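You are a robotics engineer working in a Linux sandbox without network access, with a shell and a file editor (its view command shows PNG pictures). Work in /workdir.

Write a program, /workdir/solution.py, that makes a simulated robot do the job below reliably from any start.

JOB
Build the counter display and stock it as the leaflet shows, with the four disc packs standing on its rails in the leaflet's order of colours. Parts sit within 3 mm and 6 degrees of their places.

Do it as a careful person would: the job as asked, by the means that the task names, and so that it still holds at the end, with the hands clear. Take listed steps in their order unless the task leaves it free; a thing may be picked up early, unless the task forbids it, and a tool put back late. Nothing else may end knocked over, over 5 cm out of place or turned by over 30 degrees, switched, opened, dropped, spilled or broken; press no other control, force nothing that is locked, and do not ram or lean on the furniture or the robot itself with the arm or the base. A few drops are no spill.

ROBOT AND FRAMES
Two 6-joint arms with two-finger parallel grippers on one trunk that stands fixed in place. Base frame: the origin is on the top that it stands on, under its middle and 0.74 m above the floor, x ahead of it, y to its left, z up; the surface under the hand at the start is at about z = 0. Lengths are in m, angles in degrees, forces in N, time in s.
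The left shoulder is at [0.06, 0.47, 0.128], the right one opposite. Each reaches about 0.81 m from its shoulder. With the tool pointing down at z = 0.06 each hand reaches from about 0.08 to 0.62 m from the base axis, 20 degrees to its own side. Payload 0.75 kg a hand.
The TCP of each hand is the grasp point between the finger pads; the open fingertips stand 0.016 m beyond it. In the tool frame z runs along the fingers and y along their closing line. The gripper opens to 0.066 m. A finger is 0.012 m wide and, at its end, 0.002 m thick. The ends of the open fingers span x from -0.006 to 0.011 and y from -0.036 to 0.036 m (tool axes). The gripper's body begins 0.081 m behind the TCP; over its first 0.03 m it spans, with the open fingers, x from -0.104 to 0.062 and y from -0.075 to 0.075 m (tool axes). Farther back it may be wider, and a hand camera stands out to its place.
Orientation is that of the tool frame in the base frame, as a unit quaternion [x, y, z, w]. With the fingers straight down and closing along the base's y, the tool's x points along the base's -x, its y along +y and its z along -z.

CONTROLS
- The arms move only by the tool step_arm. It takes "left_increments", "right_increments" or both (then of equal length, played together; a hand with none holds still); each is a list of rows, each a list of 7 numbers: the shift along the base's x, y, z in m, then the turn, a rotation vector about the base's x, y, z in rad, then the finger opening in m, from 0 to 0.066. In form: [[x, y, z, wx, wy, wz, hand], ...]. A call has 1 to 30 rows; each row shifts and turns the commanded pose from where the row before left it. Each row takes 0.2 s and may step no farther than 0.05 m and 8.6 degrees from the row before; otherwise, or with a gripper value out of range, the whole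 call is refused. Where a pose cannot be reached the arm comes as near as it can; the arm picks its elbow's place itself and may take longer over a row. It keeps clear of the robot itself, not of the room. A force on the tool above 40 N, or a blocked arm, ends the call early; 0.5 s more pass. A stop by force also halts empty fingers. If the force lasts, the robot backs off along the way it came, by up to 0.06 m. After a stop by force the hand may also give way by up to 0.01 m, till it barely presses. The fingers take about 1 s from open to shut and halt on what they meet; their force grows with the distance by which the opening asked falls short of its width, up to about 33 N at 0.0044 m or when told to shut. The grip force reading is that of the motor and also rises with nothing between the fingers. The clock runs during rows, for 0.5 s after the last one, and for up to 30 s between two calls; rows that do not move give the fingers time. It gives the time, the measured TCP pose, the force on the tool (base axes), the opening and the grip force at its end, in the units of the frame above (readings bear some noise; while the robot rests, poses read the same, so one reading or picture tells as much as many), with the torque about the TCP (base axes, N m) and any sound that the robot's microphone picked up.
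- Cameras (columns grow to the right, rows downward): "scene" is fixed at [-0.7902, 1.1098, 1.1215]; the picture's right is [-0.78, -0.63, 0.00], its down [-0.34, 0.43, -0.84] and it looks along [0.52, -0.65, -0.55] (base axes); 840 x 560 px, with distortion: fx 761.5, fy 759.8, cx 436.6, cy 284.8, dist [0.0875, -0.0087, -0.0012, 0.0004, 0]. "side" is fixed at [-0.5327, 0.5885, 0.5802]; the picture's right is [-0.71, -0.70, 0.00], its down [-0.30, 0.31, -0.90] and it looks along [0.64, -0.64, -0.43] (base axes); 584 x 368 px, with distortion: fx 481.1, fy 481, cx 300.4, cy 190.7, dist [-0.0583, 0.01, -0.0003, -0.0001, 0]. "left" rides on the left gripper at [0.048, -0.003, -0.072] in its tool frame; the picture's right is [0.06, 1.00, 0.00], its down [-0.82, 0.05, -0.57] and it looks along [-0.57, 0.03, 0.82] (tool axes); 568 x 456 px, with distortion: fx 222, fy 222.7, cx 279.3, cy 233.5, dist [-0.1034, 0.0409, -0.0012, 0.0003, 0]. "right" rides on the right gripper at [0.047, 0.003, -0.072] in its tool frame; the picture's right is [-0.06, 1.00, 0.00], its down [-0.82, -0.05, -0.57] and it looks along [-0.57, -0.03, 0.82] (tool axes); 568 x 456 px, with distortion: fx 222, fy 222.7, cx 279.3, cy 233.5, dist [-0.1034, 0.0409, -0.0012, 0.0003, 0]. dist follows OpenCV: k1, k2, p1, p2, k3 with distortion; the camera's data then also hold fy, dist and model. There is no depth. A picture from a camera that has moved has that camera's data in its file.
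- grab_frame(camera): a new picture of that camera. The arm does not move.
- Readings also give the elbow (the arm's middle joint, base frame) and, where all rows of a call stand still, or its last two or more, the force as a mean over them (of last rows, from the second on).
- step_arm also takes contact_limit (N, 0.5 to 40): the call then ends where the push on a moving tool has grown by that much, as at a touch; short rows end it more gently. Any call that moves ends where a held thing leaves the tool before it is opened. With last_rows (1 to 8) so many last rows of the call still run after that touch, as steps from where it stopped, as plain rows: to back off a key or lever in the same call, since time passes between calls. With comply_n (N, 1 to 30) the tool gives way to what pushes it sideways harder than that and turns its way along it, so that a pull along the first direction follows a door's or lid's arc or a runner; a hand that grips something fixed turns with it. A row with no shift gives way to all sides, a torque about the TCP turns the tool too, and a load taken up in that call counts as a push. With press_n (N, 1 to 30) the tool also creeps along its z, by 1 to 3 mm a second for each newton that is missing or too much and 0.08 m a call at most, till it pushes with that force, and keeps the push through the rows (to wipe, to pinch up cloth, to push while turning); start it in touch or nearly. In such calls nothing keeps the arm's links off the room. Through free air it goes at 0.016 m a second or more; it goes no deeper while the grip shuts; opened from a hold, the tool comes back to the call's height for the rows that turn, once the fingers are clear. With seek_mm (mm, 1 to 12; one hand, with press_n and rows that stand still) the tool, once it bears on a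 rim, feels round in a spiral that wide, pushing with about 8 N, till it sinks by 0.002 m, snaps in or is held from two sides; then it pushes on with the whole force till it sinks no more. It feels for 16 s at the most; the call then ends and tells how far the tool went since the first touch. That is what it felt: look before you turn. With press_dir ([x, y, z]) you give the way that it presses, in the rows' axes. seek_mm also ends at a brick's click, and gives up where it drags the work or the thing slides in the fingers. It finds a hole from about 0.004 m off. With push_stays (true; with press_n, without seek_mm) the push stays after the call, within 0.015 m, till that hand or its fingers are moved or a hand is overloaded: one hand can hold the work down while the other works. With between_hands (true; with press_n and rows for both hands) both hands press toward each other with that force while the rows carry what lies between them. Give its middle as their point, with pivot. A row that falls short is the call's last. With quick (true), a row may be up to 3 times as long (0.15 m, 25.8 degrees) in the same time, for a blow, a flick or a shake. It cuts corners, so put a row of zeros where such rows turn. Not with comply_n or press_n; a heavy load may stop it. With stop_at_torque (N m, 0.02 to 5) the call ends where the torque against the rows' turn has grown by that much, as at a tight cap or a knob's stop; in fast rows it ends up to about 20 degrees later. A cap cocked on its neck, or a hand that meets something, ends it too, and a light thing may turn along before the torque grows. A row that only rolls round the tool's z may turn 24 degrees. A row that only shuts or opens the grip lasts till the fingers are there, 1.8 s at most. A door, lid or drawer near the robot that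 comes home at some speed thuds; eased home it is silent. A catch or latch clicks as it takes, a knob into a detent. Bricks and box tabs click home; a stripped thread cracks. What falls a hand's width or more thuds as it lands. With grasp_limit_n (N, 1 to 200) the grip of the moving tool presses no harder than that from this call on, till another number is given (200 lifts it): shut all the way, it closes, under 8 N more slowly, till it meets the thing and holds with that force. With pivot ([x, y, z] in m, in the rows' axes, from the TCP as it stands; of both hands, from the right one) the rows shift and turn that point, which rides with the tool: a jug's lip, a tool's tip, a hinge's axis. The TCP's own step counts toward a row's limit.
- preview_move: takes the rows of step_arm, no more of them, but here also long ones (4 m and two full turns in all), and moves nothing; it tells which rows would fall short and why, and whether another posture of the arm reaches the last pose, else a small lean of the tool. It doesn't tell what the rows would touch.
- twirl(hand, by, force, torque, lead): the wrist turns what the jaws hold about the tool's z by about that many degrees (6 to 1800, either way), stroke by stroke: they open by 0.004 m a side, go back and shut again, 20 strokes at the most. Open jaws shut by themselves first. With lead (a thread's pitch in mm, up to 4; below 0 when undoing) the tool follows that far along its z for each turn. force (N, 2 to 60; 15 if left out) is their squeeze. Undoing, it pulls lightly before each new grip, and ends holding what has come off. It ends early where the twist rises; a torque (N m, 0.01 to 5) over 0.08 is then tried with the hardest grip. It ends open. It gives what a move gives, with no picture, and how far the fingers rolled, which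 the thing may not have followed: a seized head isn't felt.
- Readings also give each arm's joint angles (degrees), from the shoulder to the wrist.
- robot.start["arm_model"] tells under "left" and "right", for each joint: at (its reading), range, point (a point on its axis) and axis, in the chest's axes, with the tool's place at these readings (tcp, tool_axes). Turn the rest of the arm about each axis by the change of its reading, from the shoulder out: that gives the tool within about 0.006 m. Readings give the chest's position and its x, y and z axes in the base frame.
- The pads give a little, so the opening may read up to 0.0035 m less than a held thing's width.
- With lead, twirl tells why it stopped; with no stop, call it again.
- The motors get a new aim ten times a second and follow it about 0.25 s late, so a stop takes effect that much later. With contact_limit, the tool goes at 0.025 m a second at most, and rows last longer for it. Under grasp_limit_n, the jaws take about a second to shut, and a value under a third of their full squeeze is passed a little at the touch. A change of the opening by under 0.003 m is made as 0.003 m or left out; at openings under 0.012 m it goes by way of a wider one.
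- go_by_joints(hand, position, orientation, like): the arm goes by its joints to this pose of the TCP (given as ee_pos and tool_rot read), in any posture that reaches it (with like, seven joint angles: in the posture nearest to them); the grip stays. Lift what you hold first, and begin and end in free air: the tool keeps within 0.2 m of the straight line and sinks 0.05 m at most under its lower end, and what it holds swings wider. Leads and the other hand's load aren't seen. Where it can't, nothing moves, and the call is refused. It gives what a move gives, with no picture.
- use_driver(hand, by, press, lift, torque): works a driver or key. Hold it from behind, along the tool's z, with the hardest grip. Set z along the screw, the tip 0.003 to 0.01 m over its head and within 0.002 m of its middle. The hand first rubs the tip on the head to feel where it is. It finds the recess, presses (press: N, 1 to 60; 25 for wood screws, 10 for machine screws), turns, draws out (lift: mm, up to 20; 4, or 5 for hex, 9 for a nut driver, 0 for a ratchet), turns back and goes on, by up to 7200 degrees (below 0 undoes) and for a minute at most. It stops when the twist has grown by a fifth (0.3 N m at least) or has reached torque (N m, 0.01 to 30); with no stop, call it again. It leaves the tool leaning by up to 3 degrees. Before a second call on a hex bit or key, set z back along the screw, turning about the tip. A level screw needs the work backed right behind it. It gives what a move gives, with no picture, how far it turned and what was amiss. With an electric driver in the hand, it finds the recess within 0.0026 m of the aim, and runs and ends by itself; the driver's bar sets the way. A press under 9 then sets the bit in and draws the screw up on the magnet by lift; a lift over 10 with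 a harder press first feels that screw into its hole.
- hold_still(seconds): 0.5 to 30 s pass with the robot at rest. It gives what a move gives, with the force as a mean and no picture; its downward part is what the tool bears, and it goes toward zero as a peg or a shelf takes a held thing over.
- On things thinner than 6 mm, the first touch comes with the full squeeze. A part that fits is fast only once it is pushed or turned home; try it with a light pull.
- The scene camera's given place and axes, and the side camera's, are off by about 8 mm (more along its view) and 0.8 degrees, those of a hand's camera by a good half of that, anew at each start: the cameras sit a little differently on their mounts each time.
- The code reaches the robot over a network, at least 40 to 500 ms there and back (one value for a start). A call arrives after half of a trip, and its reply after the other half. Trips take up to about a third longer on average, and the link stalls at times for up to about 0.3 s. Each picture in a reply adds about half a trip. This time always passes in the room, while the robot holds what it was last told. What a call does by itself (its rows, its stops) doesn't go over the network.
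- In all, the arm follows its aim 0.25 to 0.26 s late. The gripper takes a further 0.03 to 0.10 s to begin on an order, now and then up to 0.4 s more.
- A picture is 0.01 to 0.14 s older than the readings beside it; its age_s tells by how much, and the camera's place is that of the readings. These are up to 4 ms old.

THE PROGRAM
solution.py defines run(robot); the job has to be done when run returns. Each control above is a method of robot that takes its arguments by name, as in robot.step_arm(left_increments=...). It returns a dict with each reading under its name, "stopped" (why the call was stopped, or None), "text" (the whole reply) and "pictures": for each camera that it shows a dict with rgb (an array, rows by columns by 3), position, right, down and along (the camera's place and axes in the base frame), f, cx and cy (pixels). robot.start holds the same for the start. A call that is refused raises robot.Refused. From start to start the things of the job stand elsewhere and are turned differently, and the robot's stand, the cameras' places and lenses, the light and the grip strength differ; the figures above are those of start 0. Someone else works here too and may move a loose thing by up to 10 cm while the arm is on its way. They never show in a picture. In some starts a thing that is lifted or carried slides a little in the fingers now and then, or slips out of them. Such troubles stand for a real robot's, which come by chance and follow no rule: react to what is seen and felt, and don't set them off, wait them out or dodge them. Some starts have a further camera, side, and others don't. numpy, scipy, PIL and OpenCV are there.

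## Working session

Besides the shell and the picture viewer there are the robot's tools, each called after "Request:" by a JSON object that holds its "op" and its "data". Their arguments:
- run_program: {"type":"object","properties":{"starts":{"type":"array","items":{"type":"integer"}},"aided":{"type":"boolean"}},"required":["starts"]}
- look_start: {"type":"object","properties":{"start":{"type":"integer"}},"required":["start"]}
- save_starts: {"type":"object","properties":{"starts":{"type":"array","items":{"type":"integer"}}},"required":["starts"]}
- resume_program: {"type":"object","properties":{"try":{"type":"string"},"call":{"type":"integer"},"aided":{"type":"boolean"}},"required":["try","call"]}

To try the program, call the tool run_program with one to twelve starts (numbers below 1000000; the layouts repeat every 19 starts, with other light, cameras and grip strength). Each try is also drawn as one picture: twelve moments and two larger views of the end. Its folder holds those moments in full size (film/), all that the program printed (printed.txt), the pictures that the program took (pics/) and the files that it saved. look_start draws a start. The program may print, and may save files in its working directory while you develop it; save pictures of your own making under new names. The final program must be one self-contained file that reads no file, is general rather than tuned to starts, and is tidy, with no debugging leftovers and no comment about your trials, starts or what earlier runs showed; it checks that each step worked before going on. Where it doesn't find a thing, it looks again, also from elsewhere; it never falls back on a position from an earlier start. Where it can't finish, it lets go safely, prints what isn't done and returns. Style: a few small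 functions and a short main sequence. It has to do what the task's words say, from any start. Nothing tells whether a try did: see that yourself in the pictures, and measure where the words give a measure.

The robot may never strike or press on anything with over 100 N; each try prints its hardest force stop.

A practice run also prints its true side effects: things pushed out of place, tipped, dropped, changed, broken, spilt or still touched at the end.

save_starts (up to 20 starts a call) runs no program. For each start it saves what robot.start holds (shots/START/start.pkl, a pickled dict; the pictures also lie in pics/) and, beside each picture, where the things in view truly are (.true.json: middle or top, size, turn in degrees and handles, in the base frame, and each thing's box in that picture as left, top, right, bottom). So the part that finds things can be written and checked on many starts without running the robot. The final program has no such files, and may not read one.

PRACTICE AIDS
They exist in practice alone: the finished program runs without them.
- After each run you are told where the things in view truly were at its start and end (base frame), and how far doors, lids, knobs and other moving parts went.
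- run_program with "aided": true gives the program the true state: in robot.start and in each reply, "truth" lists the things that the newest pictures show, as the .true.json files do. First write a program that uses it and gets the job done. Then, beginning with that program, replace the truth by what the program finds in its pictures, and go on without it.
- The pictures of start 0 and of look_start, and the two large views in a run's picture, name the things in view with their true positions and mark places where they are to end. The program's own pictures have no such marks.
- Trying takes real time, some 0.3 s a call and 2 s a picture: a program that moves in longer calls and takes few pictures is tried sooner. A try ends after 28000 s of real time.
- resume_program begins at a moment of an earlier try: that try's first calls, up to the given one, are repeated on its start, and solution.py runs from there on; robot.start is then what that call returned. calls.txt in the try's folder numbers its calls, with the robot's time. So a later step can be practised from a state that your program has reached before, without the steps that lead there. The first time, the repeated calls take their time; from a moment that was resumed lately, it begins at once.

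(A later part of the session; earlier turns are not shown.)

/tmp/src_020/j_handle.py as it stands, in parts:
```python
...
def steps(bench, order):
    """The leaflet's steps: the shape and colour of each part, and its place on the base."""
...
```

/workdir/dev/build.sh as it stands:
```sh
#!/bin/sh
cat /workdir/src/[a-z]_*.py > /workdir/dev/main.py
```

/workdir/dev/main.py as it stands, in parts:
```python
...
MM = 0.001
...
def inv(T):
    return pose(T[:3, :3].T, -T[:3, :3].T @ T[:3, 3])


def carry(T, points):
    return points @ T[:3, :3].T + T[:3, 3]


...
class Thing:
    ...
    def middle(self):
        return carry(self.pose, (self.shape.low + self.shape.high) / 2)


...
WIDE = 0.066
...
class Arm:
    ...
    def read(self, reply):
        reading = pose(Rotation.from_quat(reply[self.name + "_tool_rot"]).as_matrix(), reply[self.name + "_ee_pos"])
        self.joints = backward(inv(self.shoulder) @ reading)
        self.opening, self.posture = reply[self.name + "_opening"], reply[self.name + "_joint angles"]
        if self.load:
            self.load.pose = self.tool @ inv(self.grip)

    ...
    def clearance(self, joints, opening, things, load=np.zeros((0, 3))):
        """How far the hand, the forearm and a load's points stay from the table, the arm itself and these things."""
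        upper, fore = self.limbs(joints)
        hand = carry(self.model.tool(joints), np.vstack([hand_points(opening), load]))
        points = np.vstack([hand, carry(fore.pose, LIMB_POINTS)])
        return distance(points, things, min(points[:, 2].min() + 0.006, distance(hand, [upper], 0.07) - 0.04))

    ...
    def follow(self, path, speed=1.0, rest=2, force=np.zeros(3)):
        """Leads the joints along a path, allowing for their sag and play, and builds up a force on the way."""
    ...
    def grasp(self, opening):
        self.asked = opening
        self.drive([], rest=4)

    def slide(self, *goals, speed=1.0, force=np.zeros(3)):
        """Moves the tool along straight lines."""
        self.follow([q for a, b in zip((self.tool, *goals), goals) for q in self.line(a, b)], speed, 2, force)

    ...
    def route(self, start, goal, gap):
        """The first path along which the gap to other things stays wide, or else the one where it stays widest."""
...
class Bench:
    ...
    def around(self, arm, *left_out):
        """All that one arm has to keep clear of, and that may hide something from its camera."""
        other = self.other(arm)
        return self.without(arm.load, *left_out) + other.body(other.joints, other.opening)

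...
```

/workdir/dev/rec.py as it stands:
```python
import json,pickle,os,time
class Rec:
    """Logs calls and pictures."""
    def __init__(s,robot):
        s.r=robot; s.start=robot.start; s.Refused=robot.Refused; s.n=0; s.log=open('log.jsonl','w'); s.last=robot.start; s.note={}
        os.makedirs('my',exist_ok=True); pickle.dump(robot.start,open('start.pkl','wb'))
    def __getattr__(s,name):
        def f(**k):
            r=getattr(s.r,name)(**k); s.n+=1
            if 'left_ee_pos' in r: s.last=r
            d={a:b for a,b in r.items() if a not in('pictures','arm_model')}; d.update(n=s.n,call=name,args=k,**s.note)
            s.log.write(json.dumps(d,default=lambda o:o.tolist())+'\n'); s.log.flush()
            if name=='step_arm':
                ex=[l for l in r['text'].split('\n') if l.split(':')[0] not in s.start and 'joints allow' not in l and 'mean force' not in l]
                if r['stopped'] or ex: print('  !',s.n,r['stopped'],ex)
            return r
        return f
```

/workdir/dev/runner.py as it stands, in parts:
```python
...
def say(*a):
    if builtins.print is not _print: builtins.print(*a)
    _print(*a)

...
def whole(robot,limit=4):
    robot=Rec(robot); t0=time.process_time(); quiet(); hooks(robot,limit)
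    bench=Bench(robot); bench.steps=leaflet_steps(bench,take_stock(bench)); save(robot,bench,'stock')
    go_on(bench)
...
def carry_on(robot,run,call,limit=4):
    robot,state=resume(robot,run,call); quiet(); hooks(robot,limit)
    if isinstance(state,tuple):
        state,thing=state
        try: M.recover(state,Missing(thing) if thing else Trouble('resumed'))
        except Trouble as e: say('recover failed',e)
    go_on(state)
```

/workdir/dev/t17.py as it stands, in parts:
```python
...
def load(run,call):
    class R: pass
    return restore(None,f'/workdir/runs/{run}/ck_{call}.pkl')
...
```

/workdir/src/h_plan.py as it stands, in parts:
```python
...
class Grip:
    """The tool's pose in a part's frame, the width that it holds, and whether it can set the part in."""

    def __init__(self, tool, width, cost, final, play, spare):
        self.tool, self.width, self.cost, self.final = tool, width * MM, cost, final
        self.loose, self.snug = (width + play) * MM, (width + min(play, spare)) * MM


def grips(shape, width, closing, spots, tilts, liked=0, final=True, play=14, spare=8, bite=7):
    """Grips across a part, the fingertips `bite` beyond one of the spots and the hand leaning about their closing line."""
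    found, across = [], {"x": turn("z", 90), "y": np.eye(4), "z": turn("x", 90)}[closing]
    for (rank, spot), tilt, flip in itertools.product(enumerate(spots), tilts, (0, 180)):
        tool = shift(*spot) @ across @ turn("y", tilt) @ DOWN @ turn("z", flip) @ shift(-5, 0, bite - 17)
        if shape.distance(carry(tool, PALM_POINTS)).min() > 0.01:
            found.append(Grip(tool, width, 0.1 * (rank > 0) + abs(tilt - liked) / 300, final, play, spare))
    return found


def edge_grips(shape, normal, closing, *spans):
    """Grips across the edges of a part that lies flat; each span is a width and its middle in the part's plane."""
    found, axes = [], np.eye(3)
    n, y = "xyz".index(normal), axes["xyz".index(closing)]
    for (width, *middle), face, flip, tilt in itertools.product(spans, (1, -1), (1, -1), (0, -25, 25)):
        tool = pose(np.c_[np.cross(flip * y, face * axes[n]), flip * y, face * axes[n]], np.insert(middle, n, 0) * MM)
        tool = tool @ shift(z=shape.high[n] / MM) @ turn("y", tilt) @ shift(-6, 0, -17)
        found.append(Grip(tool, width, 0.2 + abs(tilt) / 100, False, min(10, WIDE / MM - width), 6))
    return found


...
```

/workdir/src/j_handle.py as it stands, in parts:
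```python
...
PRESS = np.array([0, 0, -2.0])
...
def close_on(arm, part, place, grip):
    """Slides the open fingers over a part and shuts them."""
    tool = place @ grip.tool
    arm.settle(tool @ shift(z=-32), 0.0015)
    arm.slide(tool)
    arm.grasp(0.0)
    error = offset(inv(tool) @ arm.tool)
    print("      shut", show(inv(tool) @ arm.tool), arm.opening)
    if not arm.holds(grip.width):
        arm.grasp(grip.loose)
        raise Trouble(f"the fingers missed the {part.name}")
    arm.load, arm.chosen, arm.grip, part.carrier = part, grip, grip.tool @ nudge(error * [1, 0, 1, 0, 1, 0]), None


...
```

```bash
cd /workdir && python - <<'E'
p='src/h_plan.py'; s=open(p).read()
s=s.replace('''    """The tool's pose in a part's frame, the width that it holds, and whether it can set the part in."""

    def __init__(self, tool, width, cost, final, play, spare):
        self.tool, self.width, self.cost, self.final = tool, width * MM, cost, final
''','''    """The tool's pose in a part's frame and the width that it holds; a final one can set the part in."""

    def __init__(self, tool, width, cost, play, spare, final=False, flat=False):
        self.tool, self.width, self.cost, self.final, self.flat = tool, width * MM, cost, final, flat
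''')
s=s.replace("abs(tilt - liked) / 300, final, play, spare))","abs(tilt - liked) / 300, play, spare, final))")
s=s.replace("Grip(tool, width, 0.2 + abs(tilt) / 100, False, min(10, WIDE / MM - width), 6)","Grip(tool, width, 0.2 + abs(tilt) / 100, min(10, WIDE / MM - width), 6, flat=True)")
s=s.replace("(1, -1), (1, -1), (0, -25, 25)):","(1, -1), (1, -1), (0, -20, 20, -40, 40)):")
open(p,'w').write(s)
p='src/j_handle.py'; s=open(p).read()
s=s.replace('''    arm.slide(tool)
    arm.grasp(0.0)
''','''    arm.slide(tool, force=PRESS * (grip.flat and part.middle[2] < 0.06))
    arm.grasp(0.0)
''')
open(p,'w').write(s)
E
cat >> dev/runner.py <<'E'

def droppy(steps,seed=0):
    """Practice only: opens the fingers part way through the first carry of these steps."""
    rng=np.random.default_rng(seed); todo=set(steps); travel0=Bench.travel
    def travel(bench,arm,joints):
        i=[bool(s.part) for s in bench.steps].index(False) if bench.steps and not all(s.part for s in bench.steps) else -1
        if arm.load and i in todo:
            todo.discard(i); things=bench.around(arm); load=carry(inv(arm.grip),arm.load.shape.points[::4])
            path=arm.route(arm.joints,joints,lambda q: arm.clearance(q,arm.opening,things,load))
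            f=rng.uniform(0.05,0.6); k=int(np.argmax([np.abs(b-a).max() for a,b in zip(path,path[1:])])) if len(path)>1 else 0
            arm.follow(path[:k+1]+[path[k]+f*(path[min(k+1,len(path)-1)]-path[k])],0.6)
            say('DROP',arm.robot.n,arm.load.name,arm.load.middle.round(3))
            with contextlib.suppress(Trouble): arm.grasp(arm.chosen.width+0.01)
            arm.grasp(0.0)
        travel0(bench,arm,joints)
    Bench.travel=travel
E
sh dev/build.sh; cat > solution.py <<'E'
import sys; sys.path.insert(0,'/workdir/dev')
from runner import *
def run(robot):
    carry_on(robot,'028_start46',520)
E
```

```text
(no output)
```

Request:
{"op": "resume_program", "data": {"try": "028_start46", "call": 520}}

```text
start 46: the program ran to its end; ended at 1676 s after 55 calls; force stops 0; side effects: none; picture: runs/029_start46/film.png
truly, at the start (base frame, m): display base middle [0.3, 0.028, 0.011], turned -89.0 degrees; display side middle [0.356, 0.321, 0.069], turned -86.0 degrees; display side middle [0.359, 0.266, 0.069], turned -86.0 degrees; price tag middle [0.358, 0.214, 0.025], turned -86.0 degrees; header sign middle [0.098, 0.186, 0.035], turned -126.0 degrees; beaded rail middle [0.195, -0.259, 0.019], turned -78.0 degrees; beaded rail middle [0.246, -0.248, 0.019], turned -78.0 degrees; disc pack middle [0.195, -0.027, 0.035], turned -173.0 degrees; disc pack middle [0.125, -0.018, 0.035], turned 108.0 degrees; disc pack middle [0.25, -0.429, 0.035], turned -37.0 degrees; disc pack middle [0.446, -0.363, 0.035], turned 31.0 degrees; pack rest middle [0.37, -0.245, 0.007], turned -90.0 degrees; rail rest middle [0.22, -0.254, 0.011], turned -78.0 degrees; parts rack middle [0.354, 0.266, 0.01], turned -86.0 degrees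; leaflet middle [0.567, 0.07, 0.133], turned -88.0 degrees; sign rest middle [0.098, 0.186, 0.008], turned -126.0 degrees
truly, at the end (base frame, m): display base middle [0.298, 0.028, 0.011], turned -89.0 degrees; display side middle [0.304, 0.125, 0.071], turned -89.0 degrees; display side middle [0.309, -0.069, 0.071], turned -89.0 degrees; price tag middle [0.239, 0.026, 0.027], turned -89.0 degrees; header sign middle [0.351, 0.029, 0.13], turned 91.0 degrees; beaded rail middle [0.267, 0.027, 0.042], turned -89.0 degrees; beaded rail middle [0.316, 0.028, 0.042], turned 91.0 degrees; disc pack middle [0.29, 0.089, 0.073], turned -89.0 degrees; disc pack middle [0.291, 0.049, 0.073], turned 91.0 degrees; disc pack middle [0.292, 0.008, 0.073], turned 91.0 degrees; disc pack middle [0.293, -0.035, 0.073], turned 91.0 degrees; rail rest middle [0.22, -0.254, 0.011], turned -78.0 degrees; parts rack middle [0.353, 0.269, 0.01], turned -86.0 degrees; pack rest middle [0.37, -0.245, 0.007], turned -90.0 degrees; clamp bar middle [0.215, -0.67, 0.016], turned -90.0 degrees; punch carrier middle [0.11, -0.67, 0.017], turned -90.0 degrees
TROUBLE 520 9 resumed
DONE 24
```

```bash
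cd /workdir; cat runs/029_start46/debug.txt; cat > solution.py <<'E'
import sys; sys.path.insert(0,'/workdir/dev')
from runner import *
def run(robot):
    droppy({0,2,4,6,8,9},int(robot.start['left_ee_pos'][0]*1e4)); whole(robot,limit=9)
E
```

```text
CHECKPOINT 520 trouble
TROUBLE 520 9 resumed
tag   0.08 left 0.47 grip 63 right 0.75 grip 5 HANDOVER 24 18
   pick tag 0.92 [-0.2  1.1 -0.1  0.  -0.  -0. ]
   pick tag 0.93 [-0.2  1.4 -0.   0.2 -0.   0. ]
      shut [-0.1 -1.3  0.2 -0.1 -0.   0.4] 0.0149
      grip 1 0.69 [ 0.1 -1.1 -0.1  2.6  0.   0.9]
      shut [ 0.2  0.6  0.1  0.3  0.2 -0.4] 0.0032
      display 0.69 [-1.4 -0.5  0.7  0.2  0.1 -0.3] 0.76 [-0.2  0.  -0.1] 0.64 [ 1.8 -0.2  0.5]
      grip 8 0.68 [ 0.1 -0.3  1.5 -0.4 -0.2 -0.1]
      down [ -2.   -4.3  -0.2 -10.1  11.8   1. ]
      drag [  1.2  -0.5  -2.5 -10.4  11.6   0.6]
      yaw [  1.4  -0.   -2.9 -10.3  11.1   0.9]
      deeper [ 1.9  0.5 -4.5 -0.1  7.   0. ]
      deeper [ 1.2  0.3 -6.5 -0.2  5.6  0.6]
      display 0.61 [ 1.5 -1.8  0.   0.1 -0.1  0.5] 0.59 [ 0.2 -0.3  0.2] 0.67 [-0.1  0.5 -0.2]
   inspected tag 0.79 [-0.3 -0.4  0.1  0.8  0.3  0.2] 0.9
CHECKPOINT 568 fit 9
      display 0.55 [-0.4  1.7  0.6 -0.3 -0.1  0.2] 0.69 [-0.1 -0.7 -0.4] 0.74 [ 0.1 -0.1 -0.1]
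   inspected pack 0.85 [ 1.   0.3 -1.4 -0.3  0.  -0.4] 1.7
   inspected pack 0.88 [ 0.   0.3 -0.9  0.1  0.1 -0.1] 1.0
   inspected pack 0.86 [-0.6  0.2 -1.  -0.2  0.2 -0.2] 1.2
   inspected pack 0.89 [ 0.4  0.1 -1.2 -0.1 -0.1 -0.1] 1.2
   inspected sign 0.89 [-0.5 -0.  -0.1  0.  -0.1  0. ] 0.6
DONE 24
```

Request:
{"op": "run_program", "data": {"starts": [53,54,55,56]}}

```text
start 53: the program crashed; ended at 563 s after 221 calls; force stops 0; side effects: none; picture: runs/030_start53/film.png
truly, at the start (base frame, m): display base middle [0.375, 0.032, 0.011], turned -92.0 degrees; display side middle [0.408, 0.315, 0.069], turned -101.0 degrees; display side middle [0.397, 0.261, 0.069], turned -101.0 degrees; price tag middle [0.382, 0.211, 0.025], turned -101.0 degrees; header sign middle [0.205, 0.207, 0.035], turned -65.0 degrees; beaded rail middle [0.257, -0.25, 0.019], turned -99.0 degrees; beaded rail middle [0.308, -0.258, 0.019], turned -99.0 degrees; disc pack middle [0.236, -0.034, 0.035], turned 140.0 degrees; disc pack middle [0.536, -0.43, 0.035], turned -70.0 degrees; disc pack middle [0.155, -0.125, 0.035], turned -28.0 degrees; disc pack middle [0.556, -0.159, 0.035], turned 170.0 degrees; parts rack middle [0.392, 0.262, 0.01], turned -101.0 degrees; sign rest middle [0.205, 0.207, 0.008], turned -65.0 degrees; rail rest middle [0.282, -0.254, 0.011], turned -99.0 degrees; leaflet middle [0.606, 0.114, 0.133], turned -93.0 degrees; pack rest middle [0.42, -0.245, 0.007], turned -90.0 degrees
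truly, at the end (base frame, m): display base middle [0.375, 0.032, 0.011], turned -92.0 degrees; display side middle [0.408, 0.315, 0.069], turned -101.0 degrees; display side middle [0.478, 0.145, 0.082], turned -96.0 degrees; price tag middle [0.382, 0.211, 0.025], turned -101.0 degrees; header sign middle [0.205, 0.207, 0.035], turned -65.0 degrees; beaded rail middle [0.257, -0.25, 0.019], turned -99.0 degrees; beaded rail middle [0.308, -0.258, 0.019], turned -99.0 degrees; disc pack middle [0.236, -0.034, 0.035], turned 140.0 degrees; disc pack middle [0.536, -0.43, 0.035], turned -70.0 degrees; disc pack middle [0.155, -0.125, 0.035], turned -28.0 degrees; disc pack middle [0.556, -0.159, 0.035], turned 170.0 degrees; sign rest middle [0.205, 0.207, 0.008], turned -65.0 degrees; rail rest middle [0.282, -0.254, 0.011], turned -99.0 degrees; parts rack middle [0.392, 0.262, 0.01], turned -101.0 degrees; pack rest middle [0.42, -0.245, 0.007], turned -90.0 degrees; leaflet middle [0.606, 0.114, 0.133], turned -93.0 degrees
DROP 90 side [0.434 0.145 0.199]
TROUBLE 92 0 the side slipped out of the fingers
  sqnorm = x.dot(x)
/workdir/dev/main.py:338: RuntimeWarning: overflow encountered in matmul
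  return lever @ lever.T

start 54: the program crashed; ended at 913 s after 338 calls; force stops 0; side effects: none; picture: runs/030_start54/film.png
truly, at the start (base frame, m): display base middle [0.347, -0.043, 0.011], turned -88.0 degrees; display side middle [0.41, 0.273, 0.069], turned -85.0 degrees; display side middle [0.414, 0.218, 0.069], turned -85.0 degrees; price tag middle [0.414, 0.166, 0.025], turned -85.0 degrees; header sign middle [0.291, 0.262, 0.035], turned -107.0 degrees; beaded rail middle [0.268, -0.31, 0.019], turned -95.0 degrees; beaded rail middle [0.32, -0.314, 0.019], turned -95.0 degrees; disc pack middle [0.468, -0.089, 0.035], turned 26.0 degrees; disc pack middle [0.163, -0.033, 0.035], turned 164.0 degrees; disc pack middle [0.488, -0.29, 0.035], turned 5.0 degrees; disc pack middle [0.574, -0.36, 0.035], turned 65.0 degrees; parts rack middle [0.409, 0.218, 0.01], turned -85.0 degrees; sign rest middle [0.291, 0.262, 0.008], turned -107.0 degrees; rail rest middle [0.293, -0.312, 0.011], turned -95.0 degrees; pack rest middle [0.42, -0.295, 0.007], turned -90.0 degrees; leaflet middle [0.619, -0.03, 0.133], turned -90.0 degrees
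truly, at the end (base frame, m): display base middle [0.346, -0.042, 0.011], turned -88.0 degrees; display side middle [0.35, 0.055, 0.071], turned -88.0 degrees; display side middle [0.357, -0.138, 0.071], turned -88.0 degrees; price tag middle [0.413, 0.167, 0.025], turned -85.0 degrees; header sign middle [0.291, 0.262, 0.035], turned -107.0 degrees; beaded rail middle [0.298, -0.204, 0.039], turned -127.0 degrees; beaded rail middle [0.321, -0.315, 0.019], turned -95.0 degrees; disc pack middle [0.468, -0.089, 0.035], turned 26.0 degrees; disc pack middle [0.163, -0.033, 0.035], turned 164.0 degrees; disc pack middle [0.488, -0.29, 0.035], turned 5.0 degrees; disc pack middle [0.574, -0.36, 0.035], turned 65.0 degrees; sign rest middle [0.291, 0.262, 0.008], turned -107.0 degrees; rail rest middle [0.294, -0.312, 0.011], turned -95.0 degrees; parts rack middle [0.409, 0.218, 0.01], turned -85.0 degrees; pack rest middle [0.42, -0.295, 0.007], turned -90.0 degrees; punch carrier middle [0.16, -0.72, 0.017], turned -90.0 degrees
DROP 88 side [0.35  0.27  0.199]
TROUBLE 90 0 the side slipped out of the fingers
DROP 205 rail [ 0.318 -0.21   0.176]
TROUBLE 207 2 the rail slipped out of the fingers
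  s = (x.conj() * x).real
/workdir/dev/main.py:764: RuntimeWarning: invalid value encountered in cast
  layers = (spots[:, 2] // VOXEL).astype(int).clip(0, CELLS[2] - 1)
/workdir/dev/main.py:752: RuntimeWarning: invalid value encountered in cast
  return (votes[np.ravel_multi_index(np.moveaxis(cells.astype(int), -1, 0), CELLS, mode="clip"), colours] * above) @ weights
  sqnorm = x.dot(x)
/workdir/dev/main.py:338: RuntimeWarning: overflow encountered in matmul
  return lever @ lever.T

start 55: the program crashed; ended at 954 s after 340 calls; force stops 0; side effects: none; picture: runs/030_start55/film.png
truly, at the start (base frame, m): display base middle [0.308, -0.034, 0.011], turned -94.0 degrees; display side middle [0.401, 0.262, 0.069], turned -72.0 degrees; display side middle [0.418, 0.21, 0.069], turned -72.0 degrees; price tag middle [0.43, 0.159, 0.025], turned -72.0 degrees; header sign middle [0.189, 0.226, 0.035], turned -58.0 degrees; beaded rail middle [0.275, -0.307, 0.019], turned -82.0 degrees; beaded rail middle [0.326, -0.3, 0.019], turned -82.0 degrees; disc pack middle [0.098, -0.133, 0.035], turned -136.0 degrees; disc pack middle [0.438, -0.127, 0.035], turned 170.0 degrees; disc pack middle [0.537, -0.365, 0.035], turned 157.0 degrees; disc pack middle [0.055, -0.268, 0.035], turned 13.0 degrees; rail rest middle [0.3, -0.303, 0.011], turned -82.0 degrees; pack rest middle [0.42, -0.295, 0.007], turned -90.0 degrees; parts rack middle [0.413, 0.208, 0.01], turned -72.0 degrees; leaflet middle [0.598, 0.007, 0.133], turned -90.0 degrees; sign rest middle [0.189, 0.226, 0.008], turned -58.0 degrees
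truly, at the end (base frame, m): display base middle [0.308, -0.034, 0.011], turned -94.0 degrees; display side middle [0.309, -0.132, 0.071], turned -94.0 degrees; display side middle [0.322, 0.062, 0.071], turned -94.0 degrees; price tag middle [0.43, 0.158, 0.025], turned -72.0 degrees; header sign middle [0.189, 0.226, 0.035], turned -58.0 degrees; beaded rail middle [0.288, -0.264, 0.014], turned -33.0 degrees; beaded rail middle [0.324, -0.035, 0.042], turned 86.0 degrees; disc pack middle [0.096, -0.13, 0.035], turned -136.0 degrees; disc pack middle [0.438, -0.127, 0.035], turned 170.0 degrees; disc pack middle [0.537, -0.365, 0.035], turned 157.0 degrees; disc pack middle [0.055, -0.268, 0.035], turned 13.0 degrees; rail rest middle [0.298, -0.304, 0.011], turned -82.0 degrees; pack rest middle [0.42, -0.295, 0.007], turned -90.0 degrees; sign rest middle [0.189, 0.226, 0.008], turned -58.0 degrees; parts rack middle [0.413, 0.208, 0.01], turned -72.0 degrees; leaflet middle [0.598, 0.007, 0.133], turned -90.0 degrees
DROP 89 side [0.388 0.18  0.192]
TROUBLE 91 0 the side slipped out of the fingers
DROP 194 rail [ 0.287 -0.221  0.175]
TROUBLE 196 2 the rail slipped out of the fingers
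TROUBLE 315 3 the rail is not where it was
/workdir/dev/main.py:764: RuntimeWarning: invalid value encountered in cast
  layers = (spots[:, 2] // VOXEL).astype(int).clip(0, CELLS[2] - 1)
/workdir/dev/main.py:752: RuntimeWarning: invalid value encountered in cast
  return (votes[np.ravel_multi_index(np.moveaxis(cells.astype(int), -1, 0), CELLS, mode="clip"), colours] * above) @ weights
  s = (x.conj() * x).real
  sqnorm = x.dot(x)
/workdir/dev/main.py:338: RuntimeWarning: overflow encountered in matmul
  return lever @ lever.T

start 56: the program ran to its end; ended at 1200 s after 396 calls; force stops 0; side effects: none; picture: runs/030_start56/film.png
truly, at the start (base frame, m): display base middle [0.198, -0.03, 0.011], turned 101.0 degrees; display side middle [0.39, 0.228, 0.069], turned -83.0 degrees; display side middle [0.397, 0.174, 0.069], turned -83.0 degrees; price tag middle [0.398, 0.122, 0.025], turned -83.0 degrees; header sign middle [0.263, 0.251, 0.035], turned -85.0 degrees; beaded rail middle [0.23, -0.335, 0.019], turned -89.0 degrees; beaded rail middle [0.282, -0.334, 0.019], turned -89.0 degrees; disc pack middle [0.346, 0.035, 0.035], turned 50.0 degrees; disc pack middle [0.39, -0.071, 0.035], turned -88.0 degrees; disc pack middle [0.417, -0.486, 0.035], turned 137.0 degrees; disc pack middle [0.531, -0.409, 0.035], turned -49.0 degrees; parts rack middle [0.392, 0.173, 0.01], turned -83.0 degrees; rail rest middle [0.255, -0.334, 0.011], turned -89.0 degrees; sign rest middle [0.263, 0.251, 0.008], turned -85.0 degrees; pack rest middle [0.42, -0.295, 0.007], turned -90.0 degrees; leaflet middle [0.622, -0.037, 0.133], turned -91.0 degrees
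truly, at the end (base frame, m): display base middle [0.198, -0.026, 0.011], turned 101.0 degrees; display side middle [0.172, 0.068, 0.071], turned 101.0 degrees; display side middle [0.209, -0.123, 0.071], turned 101.0 degrees; price tag middle [0.398, 0.121, 0.025], turned -83.0 degrees; header sign middle [0.263, 0.251, 0.035], turned -85.0 degrees; beaded rail middle [0.232, -0.216, 0.033], turned -91.0 degrees; beaded rail middle [0.283, -0.334, 0.019], turned -89.0 degrees; disc pack middle [0.501, -0.075, 0.035], turned 56.0 degrees; disc pack middle [0.39, -0.071, 0.035], turned -88.0 degrees; disc pack middle [0.417, -0.486, 0.035], turned 137.0 degrees; disc pack middle [0.531, -0.409, 0.035], turned -49.0 degrees; sign rest middle [0.263, 0.251, 0.008], turned -85.0 degrees; parts rack middle [0.392, 0.173, 0.01], turned -83.0 degrees; rail rest middle [0.256, -0.334, 0.011], turned -89.0 degrees
DROP 88 side [0.37  0.101 0.198]
TROUBLE 90 0 the side slipped out of the fingers
DROP 231 rail [ 0.241 -0.215  0.275]
TROUBLE 233 2 the rail slipped out of the fingers
TROUBLE 365 2 no way to grip the rail and set it in
TROUBLE 370 2 no clear way for the right arm
TROUBLE 375 2 no clear way for the right arm
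TROUBLE 380 2 no clear way for the right arm
TROUBLE 384 2 no clear way for the right arm
TROUBLE 388 2 no clear way for the right arm
TROUBLE 392 2 no clear way for the right arm
TROUBLE 396 2 no clear way for the right arm
GAVE UP
```

```bash
cd /workdir && python - <<'E'
import cv2,numpy as np
ims=[cv2.imread(f'runs/030_start{n}/film.png')[600:] for n in (53,54,55,56)]
ims=[cv2.imread(sorted(__import__('glob').glob(f'runs/030_start{n}/film/*scene*'))[-1]) if 0 else i[:,:640] for n,i in zip((53,54,55,56),ims)]
cv2.imwrite('v/a.png',np.vstack([np.hstack(ims[:2]),np.hstack(ims[2:])]))
E
ls runs/030_start53/film; for n in 53 54 55 56; do echo == $n; sed -n '/DROP/,$p' runs/030_start$n/debug.txt | grep -v -E "feel|down|drag|yaw|deeper|display|^ *$|File|\^|~" | cut -c1-120 | head -48; done
```

```text
00_0s.png
01_19s.png
02_48s.png
03_70s.png
04_112s.png
05_139s.png
06_180s.png
07_252s.png
08_315s.png
09_380s.png
10_487s.png
11_563s.png
== 53
DROP 90 side [0.434 0.145 0.199]
  ! 91 None ['heard: thud']
Looking again, as the side slipped out of the fingers.
CHECKPOINT 92 trouble
TROUBLE 92 0 the side slipped out of the fingers
   found side beech 0.33 0.52 [0.399 0.291 0.087]
   found side beech 0.26 0.6 [ 0.432 -0.24   0.018]
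Traceback (most recent call last):
numpy.linalg.LinAlgError: Eigenvalues did not converge
== 54
DROP 88 side [0.35  0.27  0.199]
Looking again, as the side slipped out of the fingers.
CHECKPOINT 90 trouble
TROUBLE 90 0 the side slipped out of the fingers
   found side beech 0.84 0.41 [0.354 0.274 0.082]
   workability 0.27
side  0.24 left 1.00 grip 23 right 0.76 grip 7 HANDOVER 24 11
   pick rack 0.77 [-0.4 -0.3 -0.5  0.2  0.   0.1]
   pick side 0.75 [-0.3 -0.1 -0.7  0.3 -0.   0.2]
      shut [ 1.2  0.   0.2  0.1 -0.2  0.5] 0.0084
      grip 1 0.68 [ 0.1 -0.2 -0.  -0.  -0.1  0.5]
      shut [ 2.1 -0.   2.2  0.   0.4  0.2] 0.008
      grip 1 0.82 [ 0.6  0.6 -1.3  0.1 -0.2  0. ]
      grip 1 0.75 [ 0.   0.4 -0.1  0.2 -0.1  0.3]
   set side [-0.1 -0.6 -0.1  0.1  0.3 -0. ] 0.9
   inspected side 0.87 [-0.1 -0.1 -0.3  0.1  0.1 -0.2] 0.5
CHECKPOINT 157 fit 0
side  0.86 left 0.99 grip 10 left 0.87 grip 10  52 22
   pick side 0.7 [-1.4 -0.6  0.5 -0.   0.3  0.4]
   pick side 0.71 [-1.4 -0.6  0.6 -0.   0.4  0.4]
      shut [-0.7  1.5  0.4  0.  -0.1 -0.1] 0.008
      grip 1 0.76 [ 1.5  0.8 -0.7  0.5 -0.1 -0.2]
      grip 1 0.76 [-2.2 -0.5  0.3  0.3  0.4 -0. ]
   set side [-0.2 -0.3  0.1 -0.1  0.4  0.7] 0.9
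   inspected side 0.84 [ 0.1 -0.2 -0.3 -0.1  0.1  0.3] 0.5
CHECKPOINT 195 fit 1
rail  0.91 right 0.99 grip 5 right 0.92 grip 5  40 20
   pick rail rest 0.67 [ 0.2 -0.3  0.7 -0.3  0.   0. ]
   pick rail 0.75 [ 0.1 -0.3  0.9 -0.4  0.1 -0.1]
      shut [ 0.5 -1.1  2.4 -0.1  0.3  0.4] 0.0166
DROP 205 rail [ 0.318 -0.21   0.176]
Looking again, as the rail slipped out of the fingers.
CHECKPOINT 207 trouble
TROUBLE 207 2 the rail slipped out of the fingers
   found rail beech 0.43 0.64 [ 0.425 -0.289  0.021]
   found rail beech 0.32 0.66 [ 0.425 -0.288  0.019]
Traceback (most recent call last):
== 55
DROP 89 side [0.388 0.18  0.192]
Looking again, as the side slipped out of the fingers.
CHECKPOINT 91 trouble
TROUBLE 91 0 the side slipped out of the fingers
   found side beech 0.7 0.51 [0.398 0.161 0.087]
   workability 0.0
side  0.48 right 0.71 grip 0 right 0.67 grip 0  50 12
   pick side 0.82 [-0.6 -0.2 -0.3 -0.2  0.2  0.1]
   pick side 0.83 [-0.6 -0.3 -0.4 -0.3  0.3  0.2]
      shut [-0.3 -0.2  0.4  0.4  0.2  0.4] 0.0081
      grip 1 0.81 [-0.3 -0.3 -0.4 -0.2 -0.5  0.3]
      grip 1 0.82 [ 0.1  0.   0.2  0.2 -0.1  0.3]
   set side [ 0.4 -0.1 -0.1 -0.   0.2 -0.2] 1.0
   inspected side 0.78 [ 0.3 -0.2  0.2 -0.3 -0.2 -0.3] 0.7
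CHECKPOINT 151 fit 0
side  0.78 left 0.88 grip 12 left 0.88 grip 12  54 22
   pick rack 0.68 [-0.4 -0.8  0.5 -0.1 -0.5  0.1]
   pick side 0.79 [-0.8 -1.1  0.6 -0.3 -0.1  0.1]
      shut [-1.1 -1.1  1.8  0.  -0.2  0. ] 0.0081
      grip 1 0.78 [-0.4  0.7 -1.2  0.1 -0.1 -0.2]
      grip 1 0.76 [-0.1 -0.4  0.4 -0.3 -0.   0. ]
   set side [ 0.1 -0.2 -0.  -0.2  0.5 -0. ] 1.1
   inspected side 0.76 [ 0.1 -0.3 -0.3 -0.1 -0.  -0. ] 0.5
CHECKPOINT 184 fit 1
rail  0.91 right 0.99 grip 6 right 0.92 grip 6  38 20
   pick rail rest 0.67 [ 0.2 -0.3  0.4 -0.1 -0.1  0. ]
   pick rail 0.72 [ 0.2 -0.3  0.5 -0.1 -0.1  0.1]
      shut [-0.5 -0.2  1.4  0.3 -0.2  0.6] 0.0165
DROP 194 rail [ 0.287 -0.221  0.175]
  ! 195 None ['heard: thud']
Looking again, as the rail slipped out of the fingers.
CHECKPOINT 196 trouble
TROUBLE 196 2 the rail slipped out of the fingers
   found rail beech 0.28 0.66 [ 0.418 -0.29   0.022]
   found rail beech 0.58 0.61 [ 0.297 -0.2    0.033]
rail  0.91 right 0.99 grip 6 right 0.92 grip 6  38 20
   pick rail rest 0.67 [-0.  -1.2  0.5  0.4 -0.4 -0.3]
   pick rail 0.72 [-0.  -1.3  0.7  0.4 -0.5 -0.3]
      shut [ 2.1 -1.9  1.8  0.2 -0.  -0.1] 0.0168
      grip 8 0.64 [ 0.2 -0.3 -1.2 -0.1  0.6  0. ]
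      grip 1 0.69 [ 0.1  0.2 -0.1 -0.2 -0.1 -0. ]
   set rail [-0.3 -0.4  0.1 -0.3  0.1 -0. ] 0.5
   inspected rail 0.69 [-0.  -0.4 -0.1 14.4 -0.  -0. ] 0.6
CHECKPOINT 313 fit 2
rail  0.85 right 0.91 grip 4 right 0.94 grip 4  42 24
   pick rail 0.07 [0. 0. 0. 0. 0. 0.]
Looking again, as the rail is not where it was.
CHECKPOINT 315 trouble
== 56
DROP 88 side [0.37  0.101 0.198]
  ! 89 None ['heard: thud']
Looking again, as the side slipped out of the fingers.
CHECKPOINT 90 trouble
TROUBLE 90 0 the side slipped out of the fingers
   found side beech 0.81 0.51 [0.291 0.043 0.005]
   workability 0.27
side  0.15 left 0.59 grip 25 right 0.87 grip 11 HANDOVER 44 7
   pick rack 0.77 [ 0.9 -1.6  0.2  0.3 -0.1  0.2]
   pick side 0.82 [ 1.2 -1.5  0.2  0.4 -0.4 -0.1]
      shut [ 0.3 -1.1  0.2  0.1 -0.3  0.4] 0.0084
      grip 8 0.61 [-2.5 -0.2  0.   0.   1.2 -0.2]
      shut [ 0.2  0.1  0.6  0.1  0.2 -0.8] 0.0078
      grip 1 0.79 [ 0.   1.5 -1.5 -0.5 -0.  -0.1]
      grip 1 0.75 [-0.  -0.   0.7 -0.1  0.3 -0. ]
   set side [-0.3 -0.7 -0.   0.   0.2 -0.1] 0.8
   inspected side 0.8 [-0.2 -0.3  0.   0.3  0.2 -0.2] 1.1
CHECKPOINT 171 fit 0
side  0.15 right 0.63 grip 95 left 0.81 grip 8 HANDOVER 14 11
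   pick side 0.88 [ 0.4 -0.5 -0.1 -0.2 -0.1  0.2]
   pick side 0.89 [ 0.5 -0.5 -0.1 -0.1 -0.   0.7]
      shut [ 2.7  4.9  0.9 -0.3 -0.1 -0.4] 0.0291
      grip 1 0.74 [ 0.7  1.9 -0.8  1.2 -0.1 -0.7]
      shut [ 0.9  0.2 -0.2  0.2  0.3 -0.3] 0.0078
      grip 1 0.71 [-0.1  2.5  0.8  0.1  0.1 -0.1]
      grip 1 0.68 [-0.   0.2  0.8  0.6  0.   0.2]
   set side [-0.2  0.3  0.6  0.2 -0.3 -0. ] 1.1
   inspected side 0.72 [ 0.3 -0.1 -0.7 -0.2  0.1  0. ] 1.0
CHECKPOINT 222 fit 1
rail  0.91 right 0.99 grip 5 right 0.92 grip 5  38 20
   pick rail rest 0.65 [-0.1 -0.3  0.2 -0.1  0.1 -0.1]
   pick rail 0.69 [-0.  -0.2  0.4 -0.1  0.2 -0.1]
      shut [ 0.2  0.4  0.5 -0.  -0.   0.3] 0.0165
DROP 231 rail [ 0.241 -0.215  0.275]
  ! 232 None ['heard: thud']
Looking again, as the rail slipped out of the fingers.
CHECKPOINT 233 trouble
TROUBLE 233 2 the rail slipped out of the fingers
   found rail beech 0.32 0.59 [ 0.234 -0.2    0.042]
   found rail beech 0.27 0.62 [ 0.427 -0.29   0.021]
   found rail beech 0.57 0.67 [ 0.445 -0.282  0.014]
Looking again, as no way to grip the rail and set it in.
CHECKPOINT 365 trouble
TROUBLE 365 2 no way to grip the rail and set it in
Looking again, as no clear way for the right arm.
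CHECKPOINT 370 trouble
TROUBLE 370 2 no clear way for the right arm
Looking again, as no clear way for the right arm.
```

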